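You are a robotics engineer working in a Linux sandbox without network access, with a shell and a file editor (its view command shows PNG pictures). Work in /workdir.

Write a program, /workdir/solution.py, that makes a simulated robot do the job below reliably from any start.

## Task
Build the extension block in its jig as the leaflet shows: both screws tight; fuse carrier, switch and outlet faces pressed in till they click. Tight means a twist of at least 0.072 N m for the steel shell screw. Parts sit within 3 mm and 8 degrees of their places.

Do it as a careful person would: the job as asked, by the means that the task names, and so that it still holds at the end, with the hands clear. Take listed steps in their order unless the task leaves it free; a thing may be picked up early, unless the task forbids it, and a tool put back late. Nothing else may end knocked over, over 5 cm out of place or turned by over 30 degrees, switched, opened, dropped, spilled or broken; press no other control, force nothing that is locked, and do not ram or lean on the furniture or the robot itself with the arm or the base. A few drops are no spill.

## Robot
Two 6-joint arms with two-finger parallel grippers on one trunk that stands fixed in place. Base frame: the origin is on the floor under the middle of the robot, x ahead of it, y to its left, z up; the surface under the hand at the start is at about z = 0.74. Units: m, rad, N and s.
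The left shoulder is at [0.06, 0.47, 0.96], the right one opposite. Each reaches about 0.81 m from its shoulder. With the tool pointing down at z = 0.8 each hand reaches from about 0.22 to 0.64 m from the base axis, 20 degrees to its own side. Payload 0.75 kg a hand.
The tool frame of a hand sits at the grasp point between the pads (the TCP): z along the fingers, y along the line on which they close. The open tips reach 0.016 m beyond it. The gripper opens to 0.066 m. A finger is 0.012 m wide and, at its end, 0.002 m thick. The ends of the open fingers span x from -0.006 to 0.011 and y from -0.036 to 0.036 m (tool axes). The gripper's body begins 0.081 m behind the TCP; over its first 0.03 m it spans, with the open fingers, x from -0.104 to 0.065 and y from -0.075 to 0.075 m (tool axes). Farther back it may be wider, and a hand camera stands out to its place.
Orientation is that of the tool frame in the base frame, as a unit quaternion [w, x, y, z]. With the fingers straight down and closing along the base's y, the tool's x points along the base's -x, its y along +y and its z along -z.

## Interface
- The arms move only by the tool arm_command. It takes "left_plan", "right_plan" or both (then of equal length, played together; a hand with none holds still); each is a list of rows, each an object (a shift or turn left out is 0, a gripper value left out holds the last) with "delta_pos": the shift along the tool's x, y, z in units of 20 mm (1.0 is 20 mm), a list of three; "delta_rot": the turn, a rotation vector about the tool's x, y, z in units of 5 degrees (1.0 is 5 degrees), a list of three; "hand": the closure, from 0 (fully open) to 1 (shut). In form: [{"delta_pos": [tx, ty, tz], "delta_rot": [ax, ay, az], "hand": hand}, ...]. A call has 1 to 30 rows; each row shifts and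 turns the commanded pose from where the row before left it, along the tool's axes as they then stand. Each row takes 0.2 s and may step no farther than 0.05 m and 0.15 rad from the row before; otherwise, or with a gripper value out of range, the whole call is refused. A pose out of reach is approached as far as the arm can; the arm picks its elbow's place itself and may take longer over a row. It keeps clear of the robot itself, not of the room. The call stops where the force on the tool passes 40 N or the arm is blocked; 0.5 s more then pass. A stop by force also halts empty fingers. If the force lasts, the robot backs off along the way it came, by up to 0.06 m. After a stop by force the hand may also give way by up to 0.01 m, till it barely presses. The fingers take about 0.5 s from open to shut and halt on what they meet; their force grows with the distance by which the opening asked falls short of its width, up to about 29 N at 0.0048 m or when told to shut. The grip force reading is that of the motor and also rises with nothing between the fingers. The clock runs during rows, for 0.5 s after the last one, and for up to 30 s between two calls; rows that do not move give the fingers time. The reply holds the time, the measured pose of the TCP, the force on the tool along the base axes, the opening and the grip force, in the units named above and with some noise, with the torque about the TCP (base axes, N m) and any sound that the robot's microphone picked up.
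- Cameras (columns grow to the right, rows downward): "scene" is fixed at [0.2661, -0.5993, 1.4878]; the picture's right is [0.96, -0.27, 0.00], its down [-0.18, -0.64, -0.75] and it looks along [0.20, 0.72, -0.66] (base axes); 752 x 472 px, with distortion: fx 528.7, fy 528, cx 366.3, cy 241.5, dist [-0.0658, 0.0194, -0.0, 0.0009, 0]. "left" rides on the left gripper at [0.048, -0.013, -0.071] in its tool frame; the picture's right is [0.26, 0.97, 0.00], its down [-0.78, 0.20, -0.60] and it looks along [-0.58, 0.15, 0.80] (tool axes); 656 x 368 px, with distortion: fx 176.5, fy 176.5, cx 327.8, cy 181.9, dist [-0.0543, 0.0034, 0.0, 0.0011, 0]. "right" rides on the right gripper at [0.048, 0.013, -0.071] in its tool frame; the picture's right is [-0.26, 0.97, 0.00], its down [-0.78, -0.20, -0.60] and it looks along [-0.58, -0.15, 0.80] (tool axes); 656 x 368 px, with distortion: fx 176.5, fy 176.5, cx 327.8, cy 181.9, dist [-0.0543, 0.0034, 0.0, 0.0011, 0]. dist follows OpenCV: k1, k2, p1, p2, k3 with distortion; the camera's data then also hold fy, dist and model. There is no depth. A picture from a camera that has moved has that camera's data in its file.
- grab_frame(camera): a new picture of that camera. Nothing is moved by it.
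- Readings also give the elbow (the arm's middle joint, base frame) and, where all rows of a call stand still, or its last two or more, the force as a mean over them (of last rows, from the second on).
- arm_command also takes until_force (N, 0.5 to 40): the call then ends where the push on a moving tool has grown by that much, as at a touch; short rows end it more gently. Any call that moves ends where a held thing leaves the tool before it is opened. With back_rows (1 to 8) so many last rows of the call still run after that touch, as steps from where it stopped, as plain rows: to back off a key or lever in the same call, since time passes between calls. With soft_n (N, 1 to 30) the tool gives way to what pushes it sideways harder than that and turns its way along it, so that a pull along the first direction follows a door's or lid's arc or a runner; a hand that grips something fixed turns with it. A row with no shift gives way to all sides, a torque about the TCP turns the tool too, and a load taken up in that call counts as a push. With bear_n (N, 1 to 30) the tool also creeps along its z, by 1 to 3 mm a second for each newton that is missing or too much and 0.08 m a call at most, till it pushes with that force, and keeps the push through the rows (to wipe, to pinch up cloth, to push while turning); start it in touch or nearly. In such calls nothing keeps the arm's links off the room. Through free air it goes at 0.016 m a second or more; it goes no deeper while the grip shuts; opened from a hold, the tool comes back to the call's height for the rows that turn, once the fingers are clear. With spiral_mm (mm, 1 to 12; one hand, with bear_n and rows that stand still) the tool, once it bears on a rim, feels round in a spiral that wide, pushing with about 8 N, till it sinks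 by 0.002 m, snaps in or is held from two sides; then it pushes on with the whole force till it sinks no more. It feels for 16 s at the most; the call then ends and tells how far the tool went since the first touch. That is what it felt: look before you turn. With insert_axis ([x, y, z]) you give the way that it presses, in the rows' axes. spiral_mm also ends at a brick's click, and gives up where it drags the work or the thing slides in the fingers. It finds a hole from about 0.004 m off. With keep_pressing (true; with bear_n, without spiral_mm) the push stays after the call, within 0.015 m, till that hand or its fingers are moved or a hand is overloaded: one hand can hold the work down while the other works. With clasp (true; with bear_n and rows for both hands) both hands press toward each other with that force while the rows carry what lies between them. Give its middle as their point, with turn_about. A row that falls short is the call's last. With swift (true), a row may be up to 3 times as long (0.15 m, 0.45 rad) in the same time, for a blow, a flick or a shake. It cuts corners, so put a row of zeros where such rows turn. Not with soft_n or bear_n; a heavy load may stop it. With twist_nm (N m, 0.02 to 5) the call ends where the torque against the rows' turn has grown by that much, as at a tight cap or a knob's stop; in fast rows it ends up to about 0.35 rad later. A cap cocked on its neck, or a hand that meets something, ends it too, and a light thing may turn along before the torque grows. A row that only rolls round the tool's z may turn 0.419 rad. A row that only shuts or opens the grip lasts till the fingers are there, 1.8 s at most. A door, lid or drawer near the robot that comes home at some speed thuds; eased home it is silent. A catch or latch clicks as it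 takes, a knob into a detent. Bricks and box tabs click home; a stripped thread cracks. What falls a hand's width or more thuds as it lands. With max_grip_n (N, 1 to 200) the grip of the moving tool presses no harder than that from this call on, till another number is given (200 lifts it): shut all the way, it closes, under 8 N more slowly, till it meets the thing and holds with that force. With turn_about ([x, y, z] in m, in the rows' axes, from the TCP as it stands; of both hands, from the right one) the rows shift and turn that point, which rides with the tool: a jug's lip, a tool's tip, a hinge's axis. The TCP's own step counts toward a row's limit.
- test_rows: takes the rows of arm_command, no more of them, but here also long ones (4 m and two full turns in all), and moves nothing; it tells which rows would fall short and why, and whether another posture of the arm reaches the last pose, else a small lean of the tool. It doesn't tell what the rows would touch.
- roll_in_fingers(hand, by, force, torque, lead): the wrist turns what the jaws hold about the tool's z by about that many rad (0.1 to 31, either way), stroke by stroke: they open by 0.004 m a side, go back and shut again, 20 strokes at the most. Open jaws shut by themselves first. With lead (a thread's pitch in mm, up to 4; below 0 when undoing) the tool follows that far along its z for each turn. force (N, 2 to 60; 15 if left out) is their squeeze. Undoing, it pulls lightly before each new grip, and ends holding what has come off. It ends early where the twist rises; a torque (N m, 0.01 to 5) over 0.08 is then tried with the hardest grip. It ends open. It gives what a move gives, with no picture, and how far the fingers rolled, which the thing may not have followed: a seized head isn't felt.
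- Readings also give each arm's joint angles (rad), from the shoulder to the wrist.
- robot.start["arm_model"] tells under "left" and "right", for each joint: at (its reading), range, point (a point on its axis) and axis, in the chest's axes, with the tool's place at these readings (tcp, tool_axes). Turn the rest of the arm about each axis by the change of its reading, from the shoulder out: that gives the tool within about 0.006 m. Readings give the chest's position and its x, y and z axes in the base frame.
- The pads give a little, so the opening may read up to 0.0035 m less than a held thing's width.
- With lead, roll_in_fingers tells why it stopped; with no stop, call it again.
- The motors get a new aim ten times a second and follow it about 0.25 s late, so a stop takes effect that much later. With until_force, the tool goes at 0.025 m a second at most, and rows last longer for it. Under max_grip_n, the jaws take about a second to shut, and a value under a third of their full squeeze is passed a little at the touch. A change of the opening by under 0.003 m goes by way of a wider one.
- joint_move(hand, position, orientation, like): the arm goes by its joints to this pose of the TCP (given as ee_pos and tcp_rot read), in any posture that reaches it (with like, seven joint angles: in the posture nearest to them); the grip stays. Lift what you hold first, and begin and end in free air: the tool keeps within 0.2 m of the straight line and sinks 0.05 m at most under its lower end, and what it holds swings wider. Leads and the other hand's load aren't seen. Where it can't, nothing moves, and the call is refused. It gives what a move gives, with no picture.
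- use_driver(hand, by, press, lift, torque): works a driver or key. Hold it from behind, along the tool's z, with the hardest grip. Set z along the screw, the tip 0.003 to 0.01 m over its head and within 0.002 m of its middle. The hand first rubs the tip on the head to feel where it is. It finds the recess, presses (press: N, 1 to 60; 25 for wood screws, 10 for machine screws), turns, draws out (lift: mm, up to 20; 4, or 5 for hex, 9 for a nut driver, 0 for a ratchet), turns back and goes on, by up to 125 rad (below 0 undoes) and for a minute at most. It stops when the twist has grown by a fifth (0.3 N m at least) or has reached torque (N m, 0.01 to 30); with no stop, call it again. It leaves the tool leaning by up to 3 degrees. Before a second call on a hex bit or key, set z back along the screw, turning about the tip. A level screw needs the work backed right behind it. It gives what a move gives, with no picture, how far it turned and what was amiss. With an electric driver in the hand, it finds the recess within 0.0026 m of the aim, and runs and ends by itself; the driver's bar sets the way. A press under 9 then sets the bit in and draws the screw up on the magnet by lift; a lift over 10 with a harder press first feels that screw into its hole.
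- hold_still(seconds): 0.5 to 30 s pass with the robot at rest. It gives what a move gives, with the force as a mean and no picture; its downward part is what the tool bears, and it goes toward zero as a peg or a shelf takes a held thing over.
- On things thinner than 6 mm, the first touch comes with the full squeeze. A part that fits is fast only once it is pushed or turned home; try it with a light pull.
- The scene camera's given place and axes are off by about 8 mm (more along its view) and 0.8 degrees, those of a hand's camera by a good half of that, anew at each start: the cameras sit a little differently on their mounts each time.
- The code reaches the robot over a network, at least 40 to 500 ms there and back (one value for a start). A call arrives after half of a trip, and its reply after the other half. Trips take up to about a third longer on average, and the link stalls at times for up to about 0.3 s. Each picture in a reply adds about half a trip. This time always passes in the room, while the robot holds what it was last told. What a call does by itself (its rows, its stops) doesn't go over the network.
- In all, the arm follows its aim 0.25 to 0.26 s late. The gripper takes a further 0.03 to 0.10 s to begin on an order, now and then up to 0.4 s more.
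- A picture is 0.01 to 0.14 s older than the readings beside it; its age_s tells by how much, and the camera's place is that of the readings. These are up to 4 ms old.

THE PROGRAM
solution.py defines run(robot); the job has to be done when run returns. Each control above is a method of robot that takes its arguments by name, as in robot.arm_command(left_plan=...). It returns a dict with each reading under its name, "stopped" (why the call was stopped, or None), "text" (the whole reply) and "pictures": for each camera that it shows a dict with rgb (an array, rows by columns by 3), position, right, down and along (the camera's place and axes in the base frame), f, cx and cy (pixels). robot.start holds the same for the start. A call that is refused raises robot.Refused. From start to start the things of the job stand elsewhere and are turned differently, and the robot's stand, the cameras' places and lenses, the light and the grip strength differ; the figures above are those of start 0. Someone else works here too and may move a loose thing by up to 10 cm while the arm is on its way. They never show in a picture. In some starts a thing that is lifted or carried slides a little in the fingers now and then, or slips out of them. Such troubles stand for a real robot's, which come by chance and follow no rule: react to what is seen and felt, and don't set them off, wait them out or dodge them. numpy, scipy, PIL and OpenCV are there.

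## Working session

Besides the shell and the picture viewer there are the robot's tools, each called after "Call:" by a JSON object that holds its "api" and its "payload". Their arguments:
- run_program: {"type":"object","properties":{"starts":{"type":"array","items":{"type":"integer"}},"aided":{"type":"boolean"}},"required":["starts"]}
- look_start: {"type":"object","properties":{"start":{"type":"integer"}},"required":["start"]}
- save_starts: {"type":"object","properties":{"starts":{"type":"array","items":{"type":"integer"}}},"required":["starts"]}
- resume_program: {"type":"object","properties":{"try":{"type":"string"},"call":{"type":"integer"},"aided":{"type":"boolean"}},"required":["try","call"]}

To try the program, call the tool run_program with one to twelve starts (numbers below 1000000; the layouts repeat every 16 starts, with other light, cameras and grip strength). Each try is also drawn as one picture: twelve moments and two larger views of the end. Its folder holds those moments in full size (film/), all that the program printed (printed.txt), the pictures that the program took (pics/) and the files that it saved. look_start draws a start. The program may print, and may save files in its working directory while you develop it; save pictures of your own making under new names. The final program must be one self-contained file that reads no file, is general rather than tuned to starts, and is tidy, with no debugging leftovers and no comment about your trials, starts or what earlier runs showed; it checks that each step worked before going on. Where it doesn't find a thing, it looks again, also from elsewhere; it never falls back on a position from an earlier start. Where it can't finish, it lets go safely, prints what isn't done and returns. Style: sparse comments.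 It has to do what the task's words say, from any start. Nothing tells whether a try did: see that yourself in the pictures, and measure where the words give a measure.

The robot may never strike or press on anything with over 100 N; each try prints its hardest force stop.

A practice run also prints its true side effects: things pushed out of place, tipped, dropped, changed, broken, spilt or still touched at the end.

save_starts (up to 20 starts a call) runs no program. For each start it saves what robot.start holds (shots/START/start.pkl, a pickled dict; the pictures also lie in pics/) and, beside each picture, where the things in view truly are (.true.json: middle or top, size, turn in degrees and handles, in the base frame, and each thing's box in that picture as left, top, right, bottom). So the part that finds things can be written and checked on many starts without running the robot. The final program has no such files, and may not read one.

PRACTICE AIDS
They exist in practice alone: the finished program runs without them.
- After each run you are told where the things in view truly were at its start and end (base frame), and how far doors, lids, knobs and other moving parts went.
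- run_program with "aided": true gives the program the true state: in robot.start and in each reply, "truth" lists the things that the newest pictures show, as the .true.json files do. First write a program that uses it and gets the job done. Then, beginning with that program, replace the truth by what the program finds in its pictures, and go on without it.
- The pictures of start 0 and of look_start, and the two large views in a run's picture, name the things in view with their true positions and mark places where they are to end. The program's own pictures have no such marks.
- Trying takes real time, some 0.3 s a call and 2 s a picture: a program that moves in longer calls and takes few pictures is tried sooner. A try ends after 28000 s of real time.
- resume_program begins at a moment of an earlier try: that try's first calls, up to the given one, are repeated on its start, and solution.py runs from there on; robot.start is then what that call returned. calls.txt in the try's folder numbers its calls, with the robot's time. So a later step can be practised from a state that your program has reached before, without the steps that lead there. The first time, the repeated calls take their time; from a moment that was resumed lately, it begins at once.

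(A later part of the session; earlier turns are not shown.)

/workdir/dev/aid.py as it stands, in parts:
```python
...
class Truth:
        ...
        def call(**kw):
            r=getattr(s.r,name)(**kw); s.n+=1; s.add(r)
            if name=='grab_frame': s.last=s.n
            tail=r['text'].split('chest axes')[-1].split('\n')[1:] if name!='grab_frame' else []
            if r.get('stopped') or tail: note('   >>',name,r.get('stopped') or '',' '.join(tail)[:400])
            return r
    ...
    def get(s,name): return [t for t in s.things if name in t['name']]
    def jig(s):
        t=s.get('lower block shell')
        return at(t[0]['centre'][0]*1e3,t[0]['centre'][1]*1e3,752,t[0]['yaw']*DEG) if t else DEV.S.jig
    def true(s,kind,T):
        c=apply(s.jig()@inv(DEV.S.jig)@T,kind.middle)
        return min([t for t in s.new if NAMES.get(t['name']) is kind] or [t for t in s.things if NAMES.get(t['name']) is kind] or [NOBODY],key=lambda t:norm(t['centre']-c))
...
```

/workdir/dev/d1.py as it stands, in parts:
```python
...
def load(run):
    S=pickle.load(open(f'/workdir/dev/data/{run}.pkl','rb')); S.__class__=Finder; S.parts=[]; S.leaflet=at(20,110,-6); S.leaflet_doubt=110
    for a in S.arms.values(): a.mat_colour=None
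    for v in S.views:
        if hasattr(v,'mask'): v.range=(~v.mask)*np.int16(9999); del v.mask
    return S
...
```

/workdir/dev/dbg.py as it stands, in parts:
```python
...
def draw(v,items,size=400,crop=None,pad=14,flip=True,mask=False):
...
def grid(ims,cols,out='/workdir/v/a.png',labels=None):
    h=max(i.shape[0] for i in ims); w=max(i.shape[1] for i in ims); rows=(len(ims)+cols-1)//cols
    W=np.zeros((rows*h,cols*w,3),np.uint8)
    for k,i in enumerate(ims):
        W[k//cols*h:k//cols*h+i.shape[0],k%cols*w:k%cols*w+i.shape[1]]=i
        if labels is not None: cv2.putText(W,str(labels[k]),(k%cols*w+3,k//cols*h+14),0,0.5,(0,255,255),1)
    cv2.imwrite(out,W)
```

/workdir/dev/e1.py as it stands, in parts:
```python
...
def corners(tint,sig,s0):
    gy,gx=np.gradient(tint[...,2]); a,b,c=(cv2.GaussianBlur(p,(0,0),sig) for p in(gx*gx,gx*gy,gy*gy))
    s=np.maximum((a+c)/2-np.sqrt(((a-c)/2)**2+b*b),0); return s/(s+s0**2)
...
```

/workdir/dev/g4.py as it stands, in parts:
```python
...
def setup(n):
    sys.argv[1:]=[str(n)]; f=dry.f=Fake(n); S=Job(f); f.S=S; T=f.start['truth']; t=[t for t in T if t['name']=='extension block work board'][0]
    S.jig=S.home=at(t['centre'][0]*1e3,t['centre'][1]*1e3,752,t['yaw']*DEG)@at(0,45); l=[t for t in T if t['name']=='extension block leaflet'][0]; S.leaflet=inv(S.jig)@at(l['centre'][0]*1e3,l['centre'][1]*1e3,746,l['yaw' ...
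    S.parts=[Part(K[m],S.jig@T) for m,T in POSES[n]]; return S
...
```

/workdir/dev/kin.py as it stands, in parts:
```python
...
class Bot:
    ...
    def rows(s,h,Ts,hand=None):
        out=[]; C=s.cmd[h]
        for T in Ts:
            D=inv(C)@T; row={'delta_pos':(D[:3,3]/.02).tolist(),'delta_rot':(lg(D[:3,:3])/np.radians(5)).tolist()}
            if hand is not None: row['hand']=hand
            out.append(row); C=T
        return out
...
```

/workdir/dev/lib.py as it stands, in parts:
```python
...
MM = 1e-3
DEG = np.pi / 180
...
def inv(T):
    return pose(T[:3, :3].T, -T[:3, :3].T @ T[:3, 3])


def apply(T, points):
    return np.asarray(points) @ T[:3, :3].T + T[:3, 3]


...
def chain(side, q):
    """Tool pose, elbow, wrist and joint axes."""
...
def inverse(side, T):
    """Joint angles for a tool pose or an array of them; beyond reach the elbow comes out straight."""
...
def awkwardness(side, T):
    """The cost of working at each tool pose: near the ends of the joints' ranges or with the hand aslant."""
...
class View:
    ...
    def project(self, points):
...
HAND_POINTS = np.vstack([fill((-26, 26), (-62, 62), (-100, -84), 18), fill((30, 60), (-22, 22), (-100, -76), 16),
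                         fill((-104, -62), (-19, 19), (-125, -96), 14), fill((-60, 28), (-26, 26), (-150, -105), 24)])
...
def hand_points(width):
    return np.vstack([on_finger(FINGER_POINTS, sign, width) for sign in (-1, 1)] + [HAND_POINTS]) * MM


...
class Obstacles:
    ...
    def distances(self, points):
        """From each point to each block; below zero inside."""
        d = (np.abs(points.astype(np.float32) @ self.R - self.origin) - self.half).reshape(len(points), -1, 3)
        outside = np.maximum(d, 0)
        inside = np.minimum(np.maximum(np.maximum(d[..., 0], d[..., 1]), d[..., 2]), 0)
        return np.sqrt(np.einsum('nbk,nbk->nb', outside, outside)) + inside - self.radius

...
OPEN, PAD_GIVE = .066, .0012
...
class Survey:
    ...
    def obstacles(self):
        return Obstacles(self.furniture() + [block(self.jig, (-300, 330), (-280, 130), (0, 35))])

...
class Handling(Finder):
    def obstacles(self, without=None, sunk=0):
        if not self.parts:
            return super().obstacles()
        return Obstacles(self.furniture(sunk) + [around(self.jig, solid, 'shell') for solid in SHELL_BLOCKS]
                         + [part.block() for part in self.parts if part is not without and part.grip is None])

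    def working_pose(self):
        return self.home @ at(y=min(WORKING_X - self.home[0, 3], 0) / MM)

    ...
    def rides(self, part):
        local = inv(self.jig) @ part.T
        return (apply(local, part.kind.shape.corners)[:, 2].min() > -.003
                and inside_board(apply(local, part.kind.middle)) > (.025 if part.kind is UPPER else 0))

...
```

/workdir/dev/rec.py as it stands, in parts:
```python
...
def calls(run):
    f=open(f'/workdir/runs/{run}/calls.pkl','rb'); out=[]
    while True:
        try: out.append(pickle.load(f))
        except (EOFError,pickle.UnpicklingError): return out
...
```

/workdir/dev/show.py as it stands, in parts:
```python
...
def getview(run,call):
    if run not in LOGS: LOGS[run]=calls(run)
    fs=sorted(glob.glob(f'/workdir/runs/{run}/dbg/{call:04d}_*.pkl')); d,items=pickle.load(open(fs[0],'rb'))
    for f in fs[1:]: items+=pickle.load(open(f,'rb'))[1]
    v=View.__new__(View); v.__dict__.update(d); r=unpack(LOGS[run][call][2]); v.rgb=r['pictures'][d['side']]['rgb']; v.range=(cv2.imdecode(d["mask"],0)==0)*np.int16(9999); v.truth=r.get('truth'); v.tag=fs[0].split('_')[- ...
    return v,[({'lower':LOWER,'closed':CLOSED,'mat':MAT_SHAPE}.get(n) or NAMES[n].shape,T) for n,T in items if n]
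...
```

```bash
cd /workdir/dev; cat > sc.py <<'E'
"sc.py RUN call... : crops around the fitted item, plain"
from show import *
ims=[];lab=[]
for a in sys.argv[1:]:
    if '_' in a: run=a; continue
    v,items=getview(run,int(a)); s,T=items[-1]; u=v.project(apply(T,s.corners.mean(0))[None])[0].round().astype(int); r=34
    u=np.clip(u,r,[656-r,368-r]); crop=[u[0]-r,u[1]-r,u[0]+r,u[1]+r]
    ims+=[draw(v,[],240,crop,flip=False)]; lab+=[a]
grid(ims,6,labels=lab)
E
python3 sc.py 019_start9 128 130 132 134 136 138 253 256 258 260 262 265 019_start13 60 62 64 66 68 70
```

```text
(no output)
```

View /workdir/v/a.png

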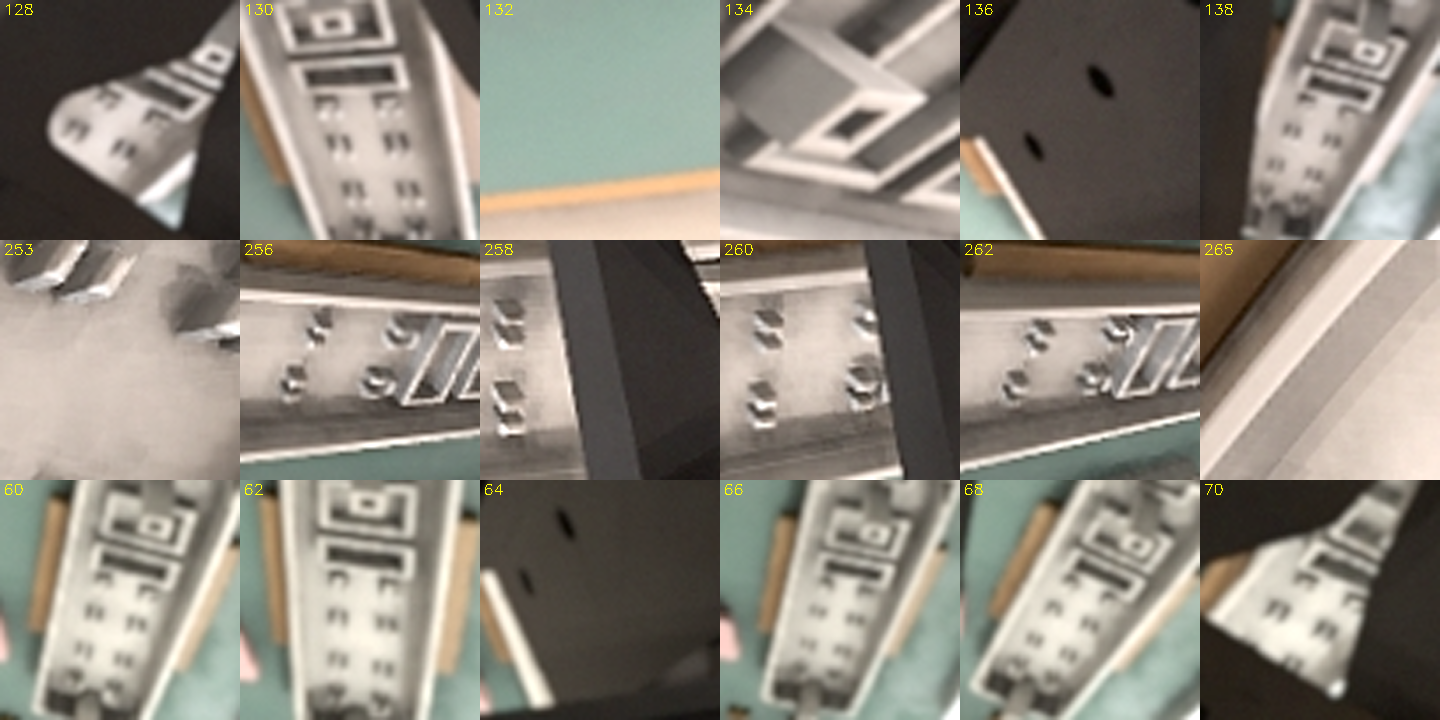

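```bash
cd /workdir/dev; sed -i 's/s,T=items\[-1\]/s,T=items[0]/' sc.py; python3 sc.py 019_start9 128 130 132 134 136 138 253 256 258 260 262 265 019_start13 60 62 64 66 68 70; cp ../v/a.png ../v/b.png; python3 - <<'E'
from show import *
ims=[]
for c,x in ((253,-60),(256,-70),(258,-40),(265,-70)):
    v,items=getview('019_start9',c); T=items[-1][1]; u=v.project(apply(T,np.array([x,0,8])*MM)[None])[0].round().astype(int); r=60
    u=np.clip(u,r,[656-r,368-r]); ims.append(draw(v,[],480,[u[0]-r,u[1]-r,u[0]+r,u[1]+r],flip=False))
grid(ims,4)
E
```

```text
(no output)
```

View /workdir/v/b.png

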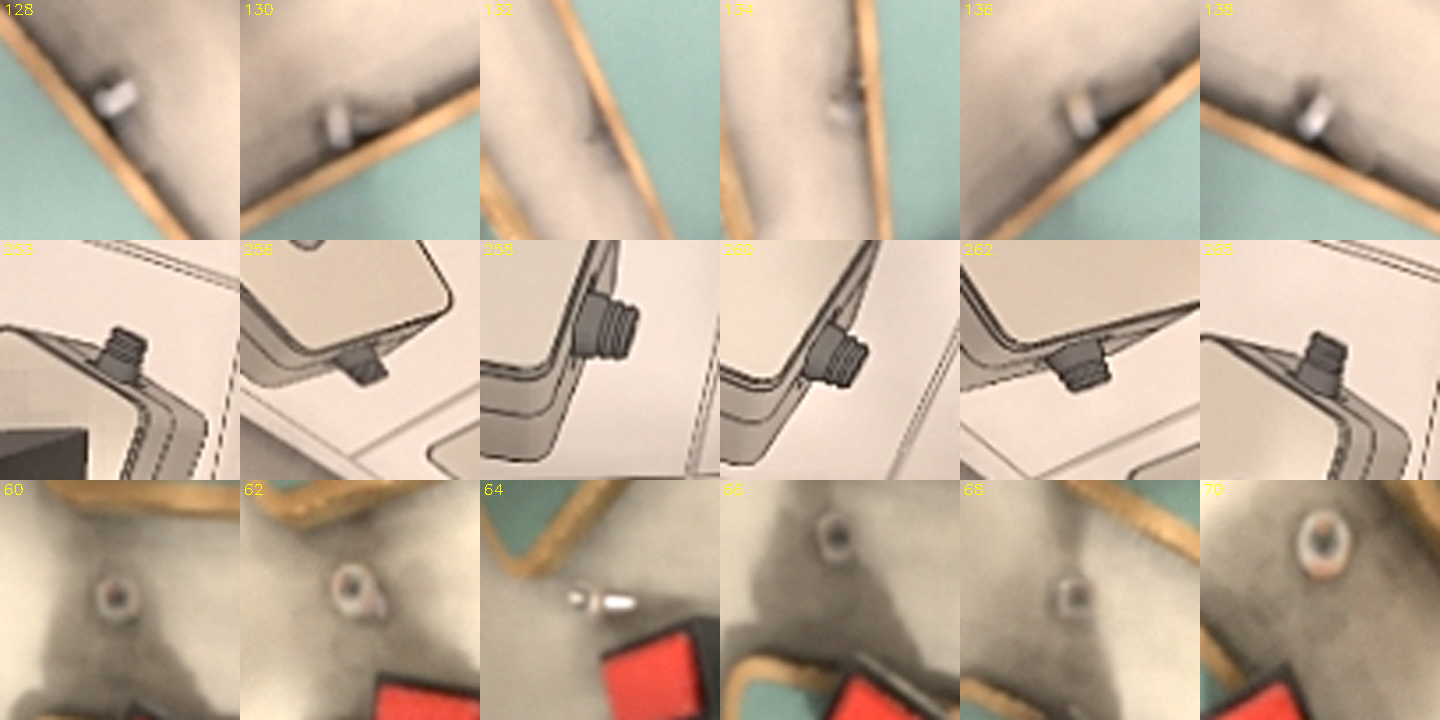

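View /workdir/v/a.png

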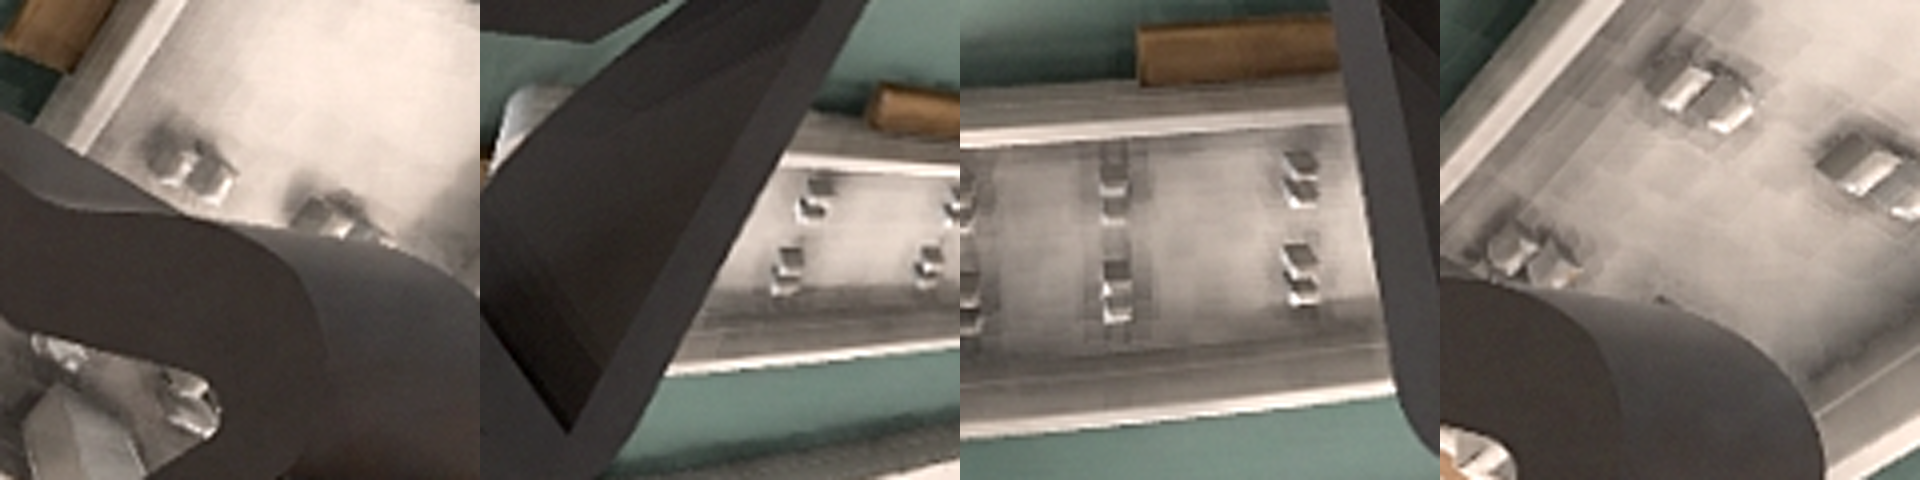

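```bash
cd /workdir/runs; for s in 13 7 9; do echo $s; grep -E "peck|sink" 019_start$s/log.txt | grep -E " t [345]$" | grep -oE "c \[.*" | sed 's/ t .*//' | awk -F'[][,]' '{print $2}' | sort -n | uniq -c | tr -s ' \n' ' '; echo; done; awk '$1=="[444"{f=1} $1=="[461"{exit} f' 019_start13/log.txt | cut -c1-150;  awk '$1=="[550"{f=1} $1=="[557"{exit} f' 019_start9/log.txt | cut -c1-150; grep -n "strip" ../shots/9/pics/000_scene.true.json | head -3; python3 - <<'E'
import json
for t in json.load(open('/workdir/shots/9/pics/000_scene.true.json'))['things']:
    if 'strip' in t['name']: print(t); break
E
```

```text
13
 1 -5 2 -3 2 -2 1 -1 6 0 20 1 25 2 27 3 5 4 
7
 2 -2 9 -1 15 0 8 1 7 2 1 5 
9
 2 -1 6 0 6 1 14 2 7 3 2 4 1 5 
[444 1045s c199]    felt [-2.1 -3.4 -0.7 -0.4  0. ]
[444 1045s c199]    landed [-1.5, -0.3, 0.7, -0.6] true z -6 c [0, 1, -4] t 4
[445 1045s c199]    look 0.48 253 [-0.4  0.3  0.1 -2.1 -1.1  1.4]
[445 1045s c200]   held contact strip 1.05 [ 0.   0.1  0.4  0.1 -0.1 -0. ] err [-0.  1.  4.] tilt 1/4 yaw -90/90.0
[445 1045s c200]   on rim [-1.7, -0.8, 0.3, -0.5] true z -6 c [0, 1, -4] t 4
[446 1048s c200]    peck [0.5, 0.3, -4.0, 0.0] -> [0.8, 0.2, 0.5, 0.3] miss [-0.1, -0.6, -2.2, -0.2] -824.52 true z -6 c [3, -1, -3] t 4
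[447 1050s c200]    peck [0.2, 0.4, -4.0, -0.0] -> [1.1, -0.2, 0.6, -0.3] miss [0.6, -1.1, -2.2, -0.4] -827.15 true z -6 c [3, -1, -3] t 4
[448 1052s c200]    peck [0.1, 0.4, -4.0, -0.1] -> [0.8, 0.5, 0.6, 0.0] miss [1.1, -1.0, -2.2, -0.3] -827.57 true z -6 c [3, 0, -3] t 4
[449 1055s c200]    peck [-0.1, 0.4, -4.0, 0.1] -> [-1.1, -0.3, 0.7, 0.0] miss [0.3, -1.5, -2.2, -0.4] -827.08 true z -6 c [1, -1, -3] t 4
[450 1057s c200]    peck [-0.0, 0.5, -4.0, -0.3] -> [0.9, 0.7, 0.7, -0.0] miss [1.0, -1.3, -2.2, -0.2] -828.24 true z -6 c [3, 0, -3] t 4
[451 1059s c200]    peck [-0.1, 0.5, -4.0, -0.2] -> [0.3, 0.4, 0.7, -0.2] miss [1.3, -1.4, -2.2, -0.2] -829.77 true z -6 c [2, 0, -3] t 4
[452 1062s c200]    peck [-0.3, 0.5, -4.0, 0.2] -> [-0.1, -0.9, 0.7, -0.4] miss [1.5, -2.4, -2.2, -0.6] -829.29 true z -6 c [2, -1, -3] t 4
[453 1064s c200]    peck [-0.3, 0.5, -4.0, 0.1] -> [-0.9, 0.3, 0.6, -0.0] miss [1.1, -2.5, -2.2, -0.7] -829.2 true z -6 c [1, 0, -3] t 4
[454 1066s c200]    peck [-0.1, 0.6, -4.0, 0.1] -> [0.8, 0.6, 0.7, 0.3] miss [1.8, -2.5, -2.2, -0.6] -829.24 true z -6 c [3, 0, -3] t 4
[455 1068s c200]    peck [0.0, 0.0, 7.0, 0.0] -> [-1.0, 0.9, 7.1, 0.1] miss [1.0, -1.8, -2.2, -0.5] -829.84 true z -0 c [1, 0, 3] t 4
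[550 1231s c177]    felt [-2.  -2.  -2.5 -0.3 -1.6 -1.3 -0.4 -0.1]
[550 1231s c177]    landed [-1.0, 0.7, -3.6, -0.0] true z -6 c [0, 0, -3] t 4
[551 1232s c177]    sink 0 [-1.4, 0.5, -3.3, 0.3] true z -6 c [0, 0, -3] t 4
[552 1234s c178]    sink 1 [-2.1, 1.4, -4.0, -1.7] true z -6 c [-1, 0, -4] t 3
[553 1236s c178]    sink 2 [-1.7, 0.1, -3.8, 0.4] true z -6 c [0, 1, -4] t 3
[554 1239s c178]    sink 3 [-1.0, 1.8, -3.6, -1.0] true z -6 c [0, 1, -3] t 4
[555 1241s c178]    sink 4 [-2.4, 0.8, -6.1, -0.7] true z -6 c [-1, 0, -6] t 1
[555 1241s c178] IN contact strip [-2.4, 0.8, -6.1, -0.7] true z -6 c [-1, 0, -6] t 1
[556 1242s c178]    press 1 [-2.4, 0.8, -6.7, -0.7] true z -6 c [-1, 0, -7] t 1 False
1:{"time_s": 0.0, "things": [{"name": "grey cord sleeve", "centre": [0.615, -0.184, 0.762], "size": [0.031, 0.018, 0.02], "yaw": -44.0, "tilt": 0, "foot_top_z": [0.752, 0.772], "box": [505, 364, 531, 386]}, {"name": "upper block shell", "centre": [0.443, 0.045, 0.759], "size": [0.22, 0.056, 0.014], "yaw": -90.0, "tilt": 0, "foot_top_z": [0.752, 0.766], "box": [329, 246, 390, 344]}, {"name": "brass contact strip", "centre": [0.59, 0.25, 0.761], "size": [0.096, 0.004, 0.019], "yaw": -90.0, "tilt": 0, "foot_top_z": [0.752, 0.771], "box": [401, 196, 416, 228]}, {"name": "brass contact strip", "centre": [0.55, 0.25, 0.761], "size": [0.096, 0.004, 0.019], "yaw": -90.0, "tilt": 0, "foot_top_z": [0.752, 0.771], "box": [382, 199, 395, 230]}, {"name": "blue fuse carrier", "centre": [0.408, -0.087, 0.767], "size": [0.012, 0.028, 0.03], "yaw": 81.0, "tilt": 0, "foot_top_z": [0.752, 0.782], "box": [342, 340, 363, 360]}, {"name": "black mains switch", "centre": [0.361, 0.033, 0.756], "size": [0.02, 0.026, 0.032], "yaw": -1.0, "tilt": 0, "foot_top_z": [0.74, 0.772], "box": [301, 293, 316, 317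]}, {"name": "steel shell screw", "centre": [0.59, -0.135, 0.762], "size": [0.009, 0.009, 0.02], "yaw": 170.0, "tilt": 0, "foot_top_z": [0.752, 0.772], "box": [484, 348, 491, 360]}, {"name": "steel shell screw", "centre": [0.575, -0.228, 0.743], "size": [0.009, 0.009, 0.02], "yaw": 103.0, "tilt": 81, "foot_top_z": [0.736, 0.75], "box": [495, 415, 511, 423]}, {"name": "pink outlet face", "centre": [0.468, 0.292, 0.758], "size": [0.031, 0.039, 0.012], "yaw": 35.0, "tilt": 0, "foot_top_z": [0.752, 0.764], "box": [330, 200, 354, 216]}, {"name": "pink outlet face", "centre": [0.328, 0.161, 0.746], "size": [0.031, 0.039, 0.012], "yaw": -34.0, "tilt": 0, "foot_top_z": [0.74, 0.752], "box": [266, 253, 291, 273]}, {"name": "pink outlet face", "centre": [0.31, 0.052, 0.746], "size": [0.031, 0.039, 0.012], "yaw": 170.0, "tilt": 0, "foot_top_z": [0.74, 0.752], "box": [263, 295, 285, 316]}, {"name": "cross screwdriver", "centre": [0.444, -0.192, 0.858], "size": [0.204, 0.034, 0.031], "yaw": 92.0, "tilt": 88, "foot_top_z": [0.756, 0.961], "handles": [[0.444, -0.195, 0.915]], "box": [388, 285, 420, 389]}, {"name": "cross screwdriver", "centre": [0.574, -0.289, 0.858], "size": [0.204, 0.034, 0.031], "yaw": 92.0, "tilt": 88, "foot_top_z": [0.756, 0.961], "handles": [[0.574, -0.292, 0.915]], "box": [530, 328, 578, 435]}, {"name": "extension block work board", "centre": [0.505, 0.045, 0.775], "size": [0.536, 0.25, 0.07], "yaw": -90.0, "tilt": 0, "foot_top_z": [0.74, 0.81], "box": [298, 196, 537, 445]}, {"name": "white socket module", "centre": [0.45, -0.32, 0.765], "size": [0.024, 0.039, 0.026], "yaw": -90.0, "tilt": 0, "foot_top_z": [0.752, 0.778], "box": [415, 477, 454, 491]}, {"name": "lower block shell", "centre": [0.55, 0.045, 0.765], "size": [0.22, 0.056, 0.027], "yaw": -90.0, "tilt":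 0, "foot_top_z": [0.752, 0.779], "box": [388, 235, 460, 333]}]}
{'name': 'brass contact strip', 'centre': [0.59, 0.25, 0.761], 'size': [0.096, 0.004, 0.019], 'yaw': -90.0, 'tilt': 0, 'foot_top_z': [0.752, 0.771], 'box': [401, 196, 416, 228]}
```

```bash
cd /workdir/dev; cat > g5.py <<'E'
from g4 import *
def why2(S,p,n=4):
    ob=S.obstacles(p,3); rows=[]
    for arm in S.arms.values():
        tools=p.T@np.array([g.T for g in p.kind.grips]); aw=awkwardness(arm.side,tools); Q=inverse(arm.side,tools)
        for c,g,T,q in zip(aw,p.kind.grips,tools,Q):
            if T[2,2]>-.45 or q[2]<.35 or q[4]<.2: continue
            P=apply(T,hand_points(min(g.width+.007,OPEN))); _,el,wr,_=chain(arm.side,q); L=np.vstack([np.linspace(el,wr,13),np.linspace(wr,wr+.06*T[:3,2],4)])
            ds={'open':ob.distances(P),'above':ob.distances(P+.015*Z),'link':ob.distances(L)-.033}
            w=min(ds,key=lambda k:ds[k].min()); d=ds[w]; k=np.unravel_index(d.argmin(),d.shape)
            rows.append((c<np.inf,round(float(d.min()*1e3),1),arm.side[0],round(float(c),1),f'w{g.width*1e3:.0f} tilt{np.arccos(-T[2,2])/DEG:.0f} b{q[2]:.2f} wr{q[4]:.2f} r{q[5]:.1f}',w,ob.blocks[k[1]].name,'body' if k[0]>=len(P)-len(HAND_POINTS) else 'fing'))
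    rows.sort(key=lambda r:-r[1])
    for r in [r for r in rows if r[0]][:2]+[r for r in rows if not r[0]][:2]: print('    ',*r[1:])
for n,name,x in ((0,'switch',287),(3,'switch',289),(5,'outlet face',-268),(10,'fuse carrier',239),(12,'switch',286),(12,'screw',270)):
    if len(sys.argv)>1 and str(n) not in ARGS: continue
    S=setup(n); sys.argv[1:]=[]; W=S.working_pose(); p=min([p for p in S.parts if p.kind.name==name],key=lambda p:abs(apply(inv(S.jig),p.centre)[0]*1e3-x))
    print(n,name,(p.centre*1e3).round(),'jig',(S.jig[:2,3]*1e3).round(),'axes in jig',(inv(S.jig)@p.T)[:3,:3].T.round(1).tolist(),'leaflet',(S.leaflet[:2,3]*1e3).round()); why2(S,p)
    for o in S.parts:
        if S.rides(o): o.T=W@inv(S.jig)@o.T
    S.jig=W; print('  after'); why2(S,p)
E
python3 g5.py 2>&1 | cut -c1-200
```

```text
0 switch [ 585. -242.  750.] jig [550.  45.] axes in jig [[-0.0, 0.1, -1.0], [0.0, 1.0, 0.1], [1.0, -0.0, -0.0]] leaflet [ -0. 136.]
     -4.3 r 0.3 w26 tilt13 b0.77 wr1.33 r-1.0 above driver body
     -4.5 r 2.4 w31 tilt57 b1.80 wr0.57 r2.6 open driver fing
     2.2 r inf w26 tilt21 b0.57 wr1.50 r-1.0 link driver fing
     1.8 r inf w26 tilt21 b0.58 wr1.49 r-1.0 link driver fing
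  after
     -4.3 r 0.3 w26 tilt13 b0.77 wr1.33 r-1.0 above driver body
     -4.5 r 2.4 w31 tilt57 b1.80 wr0.57 r2.6 open driver fing
     7.1 r inf w26 tilt21 b0.57 wr1.50 r-1.0 above driver body
     6.6 r inf w26 tilt21 b0.58 wr1.49 r-1.0 above driver body
3 switch [ 667. -344.  749.] jig [600. -55.] axes in jig [[0.0, 0.0, -1.0], [-0.4, 0.9, 0.0], [0.9, 0.4, 0.0]] leaflet [-31. 129.]
     -15.9 r 1.6 w31 tilt31 b1.33 wr0.45 r2.6 link driver fing
     -17.0 r 1.6 w31 tilt31 b1.32 wr0.45 r2.6 link driver fing
     -10.2 r inf w31 tilt46 b1.49 wr0.21 r-1.7 open driver body
     -10.6 r inf w31 tilt38 b1.40 wr0.28 r-0.9 open driver body
  after
     -15.9 r 1.6 w31 tilt31 b1.33 wr0.45 r2.6 link driver fing
     -17.0 r 1.6 w31 tilt31 b1.32 wr0.45 r2.6 link driver fing
     9.5 r inf w26 tilt39 b0.44 wr1.39 r1.7 open neighbour fing
     9.3 r inf w26 tilt39 b0.44 wr1.39 r-1.5 open neighbour fing
5 outlet face [716. 313. 746.] jig [550.  45.] axes in jig [[0.7, -0.7, 0.0], [0.7, 0.7, 0.0], [0.0, 0.0, 1.0]] leaflet [119. 104.]
     -13.0 l 1.7 w31 tilt52 b1.07 wr0.61 r1.7 above leaflet body
     -13.0 l 1.7 w31 tilt52 b1.08 wr0.61 r1.7 open leaflet body
     8.1 l inf w39 tilt52 b0.39 wr1.16 r-1.5 open bench fing
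     6.9 l inf w39 tilt52 b0.36 wr1.16 r-1.5 open bench fing
  after
     -13.0 l 1.7 w31 tilt52 b1.07 wr0.61 r1.7 above leaflet body
     -13.0 l 1.7 w31 tilt52 b1.08 wr0.61 r1.7 open leaflet body
     8.1 l inf w39 tilt52 b0.39 wr1.16 r-1.5 open bench fing
     7.9 l inf w39 tilt60 b0.44 wr1.15 r-1.7 open bench fing
10 fuse carrier [ 664. -194.  755.] jig [550.  45.] axes in jig [[0.9, -0.5, 0.0], [0.5, 0.9, 0.0], [0.0, 0.0, 1.0]] leaflet [ -7. 132.]
     -8.4 r 2.0 w28 tilt60 b1.17 wr0.71 r-2.0 open driver body
     -9.4 r 2.0 w28 tilt60 b1.14 wr0.70 r-2.0 above driver body
     -15.1 r inf w12 tilt60 b0.78 wr1.05 r-1.3 link driver fing
     -16.8 r inf w12 tilt60 b0.77 wr1.05 r-1.3 link driver fing
  after
     -8.4 r 2.0 w28 tilt60 b1.17 wr0.71 r-2.0 open driver body
     -9.4 r 2.0 w28 tilt60 b1.14 wr0.70 r-2.0 above driver body
     20.9 r inf w12 tilt38 b0.58 wr1.10 r-1.8 open bench fing
     20.8 r inf w12 tilt38 b0.54 wr1.12 r1.3 open bench fing
12 switch [ 541. -241.  749.] jig [550.  45.] axes in jig [[-0.0, 0.0, -1.0], [0.2, 1.0, 0.0], [1.0, -0.2, -0.0]] leaflet [  2. 127.]
     3.9 r 0.3 w26 tilt21 b0.82 wr1.49 r2.3 link driver fing
     3.0 r 0.3 w26 tilt21 b0.83 wr1.48 r2.3 link driver fing
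     -7.0 r inf w31 tilt60 b1.88 wr0.79 r2.7 above driver body
     -7.9 r inf w31 tilt60 b1.85 wr0.78 r2.7 open driver body
  after
     10.0 r 0.5 w26 tilt21 b0.78 wr1.51 r-0.8 above driver body
     8.4 r 0.5 w26 tilt21 b0.78 wr1.50 r-0.8 open bench fing
     10.6 r inf w26 tilt29 b0.52 wr1.71 r-0.8 open bench fing
     7.9 r inf w26 tilt29 b0.54 wr1.70 r-0.8 open bench fing
12 screw [ 604. -225.  750.] jig [550.  45.] axes in jig [[-0.0, 1.0, 0.0], [-1.0, -0.0, 0.0], [0.0, 0.0, 1.0]] leaflet [  2. 127.]
     0.6 r 0.0 w9 tilt8 b0.86 wr1.12 r-0.1 above driver body
     0.6 r 0.0 w9 tilt8 b0.86 wr1.12 r-0.1 above driver body
     6.2 r inf w9 tilt8 b0.59 wr1.38 r1.5 open part fing
     4.9 r inf w9 tilt8 b0.59 wr1.38 r-1.6 open part fing
  after
     17.2 r 0.5 w9 tilt30 b1.15 wr0.89 r-1.7 open bench fing
     16.7 r 0.8 w9 tilt38 b1.20 wr0.87 r1.6 open bench fing
     18.2 r inf w9 tilt15 b0.61 wr1.37 r-1.5 open bench fing
     17.7 r inf w9 tilt23 b0.61 wr1.38 r-1.5 open bench fing
```

```bash
cd /workdir/runs; for s in 14 7; do grep -E " slide|handle|jig " 019_start$s/log.txt | awk 'NR%5==1 || !/slide/' | cut -c1-150 | sed -E 's/ c[0-9]+\]/]/; s/\]\] \[\[.*//'; done; cd ../dev; python3 - <<'E'
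import pickle,numpy as np
from rec import *
s=pickle.load(open('/workdir/shots/0/start.pkl','rb')); print([j['range'] for j in s['arm_model']['right']['joints']] if 'joints' in s['arm_model']['right'] else s['arm_model']['right'].keys())
for run in ('019_start14','019_start7','019_start9','019_start13'):
    C=calls(run); m=9; last=None
    for k,c in enumerate(C):
        r=c[2]
        if not isinstance(r,dict): continue
        for h in('left','right'):
            if h+'_joint angles' in r: m=min(m,r[h+'_joint angles'][3])
        if run=='019_start7':
            for t in r.get('truth') or []:
                if t['name']=='cross screwdriver' and t['centre'][1]>-.3 and (last is None or abs(t['yaw']-last)>8): last=t['yaw']; print(k,t['centre'],t['yaw'],t['tilt'])
    print(run,m)
E
```

```text
[128 320s] handle left 0.16 [-248.4    0.    17. ] 14.4 [-0.5  0.5 -1.3  3.7  0.7 -4.5]
[135 335s] handle right 0.26 [188.993 -33.     17.636] 27.8 [-0.7  1.  -0.8  1.   1.5 -6.5]
[143 346s]  slide [-2.6 -1.4 -0.5] [-3.2 -1.3 -0.5] [[-6.1, -0.7, 0.0], [-6.1, -0.5, 0.0
[153 361s]  slide [-1.9 -1.3 -0.5] [-2.2 -0.6 -0.5] [[-8.2, -1.7, 0.0], [-8.1, -1.1, 0.0
[163 375s]  slide [-1.3 -0.4 -0. ] [ 0.  -0.2 -0.1] [[-9.6, -2.2, 0.0], [-9.4, -1.3, 0.0
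[180 421s] jig 0.55 [-1.5  0.4 -0.8  2.5  0.7  3.2]
[538 1208s] handle left 0.16 [-248.4    0.    17. ] 14.5 [-1.   0.5 -0.3  1.8 -0.2 -5.4]
[544 1221s] handle right 0.19 [182.218 -33.     17.044] 27.8 [ 0.6  1.  -0.3 -5.9 -6.4 -2.2]
[554 1236s]  slide [2.3 0.6 0.2] [2.8 0.5 0.6] [[7.2, 0.2, 0.0], [7.5, 0.1, 0.0
[564 1250s]  slide [ 0.7  0.5 -0.3] [ 0.1  0.2 -0.4] [[8.1, 0.6, 0.0], [8.2, 0.5, 0.0
[574 1264s]  slide [ 0.4 -0.6 -0.6] [ 0.8  0.8 -1.4] [[8.7, 0.4, 0.0], [8.6, 0.6, 0.0
[590 1309s] jig 0.49 [-0.6  1.  -0.9  1.  -3.4 -2. ]
[126 307s] handle left 0.16 [-248.4    0.    17. ] 14.5 [-0.1 -0.1  0.5  2.3 -0.7 -1.2]
[133 321s] handle right 0.19 [182.218 -33.     17.044] 28.0 [ 0.6 -0.7 -0.8 -6.5 -2.8 -5.1]
[141 331s]  slide [-1.1 -0.8 -0.1] [-3.  -0.4 -0.6] [[-5.4, -0.5, 0.0], [-5.6, -0.3, 0.0
[151 343s]  slide [-0.9 -0.   0. ] [-2.3 -0.2 -0.6] [[-6.0, -0.5, 0.0], [-7.2, -0.2, 0.0
[161 356s]  slide [-0.5 -0.5 -0.2] [-1.1 -0.9 -0.7] [[-6.5, -0.7, 0.0], [-8.3, -0.7, 0.0
[180 400s] jig 0.5 [-0.   0.5  0.  -2.7 -0.4  5.2]
[601 1169s] handle left 0.16 [-248.4    0.    17. ] 14.5 [ 0.4 -1.2 -0.1 -1.3  4.7  3.2]
[607 1181s] handle right 0.19 [182.218 -33.     17.044] 27.9 [ 0.1  1.4  0.2 -2.8 -6.3  2.5]
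[615 1191s]  slide [ 4.1  0.6 -0.2] [ 2.6  0.3 -0.1] [[7.7, 0.3, 0.0], [7.3, 0.2, 0.0
[625 1204s]  slide [ 1.3 -0.1 -0.4] [ 1.7  0.5 -0.9] [[9.2, 0.4, 0.0], [8.7, 0.7, 0.0
[635 1216s]  slide [-0.2 -2.7 -0.9] [ 1.6  2.1 -2.4] [[9.2, -0.5, 0.0], [9.7, 1.5, 0.0
[645 1227s]  slide [-2.4 -4.2 -1.1] [ 0.3  1.4 -2.4] [[8.5, -3.2, 0.0], [10.4, 2.5, 0.0
[668 1273s] jig 0.49 [-1.2 -0.2 -0.5  1.  -4.5 -7.7]
dict_keys(['at', 'range', 'point', 'axis', 'slides', 'tcp', 'tool_axes'])
019_start14 0.588
0 [0.444, -0.242, 0.858] 92.0 88
135 [0.44, -0.242, 0.858] 101.0 88
136 [0.439, -0.242, 0.858] 117.0 88
140 [0.424, -0.243, 0.858] 127.0 88
143 [0.411, -0.243, 0.858] 136.0 88
146 [0.4, -0.243, 0.858] 146.0 88
607 [0.311, -0.243, 0.858] 113.0 89
611 [0.322, -0.242, 0.858] 145.0 89
019_start7 0.62
019_start9 0.515
019_start13 0.524
```

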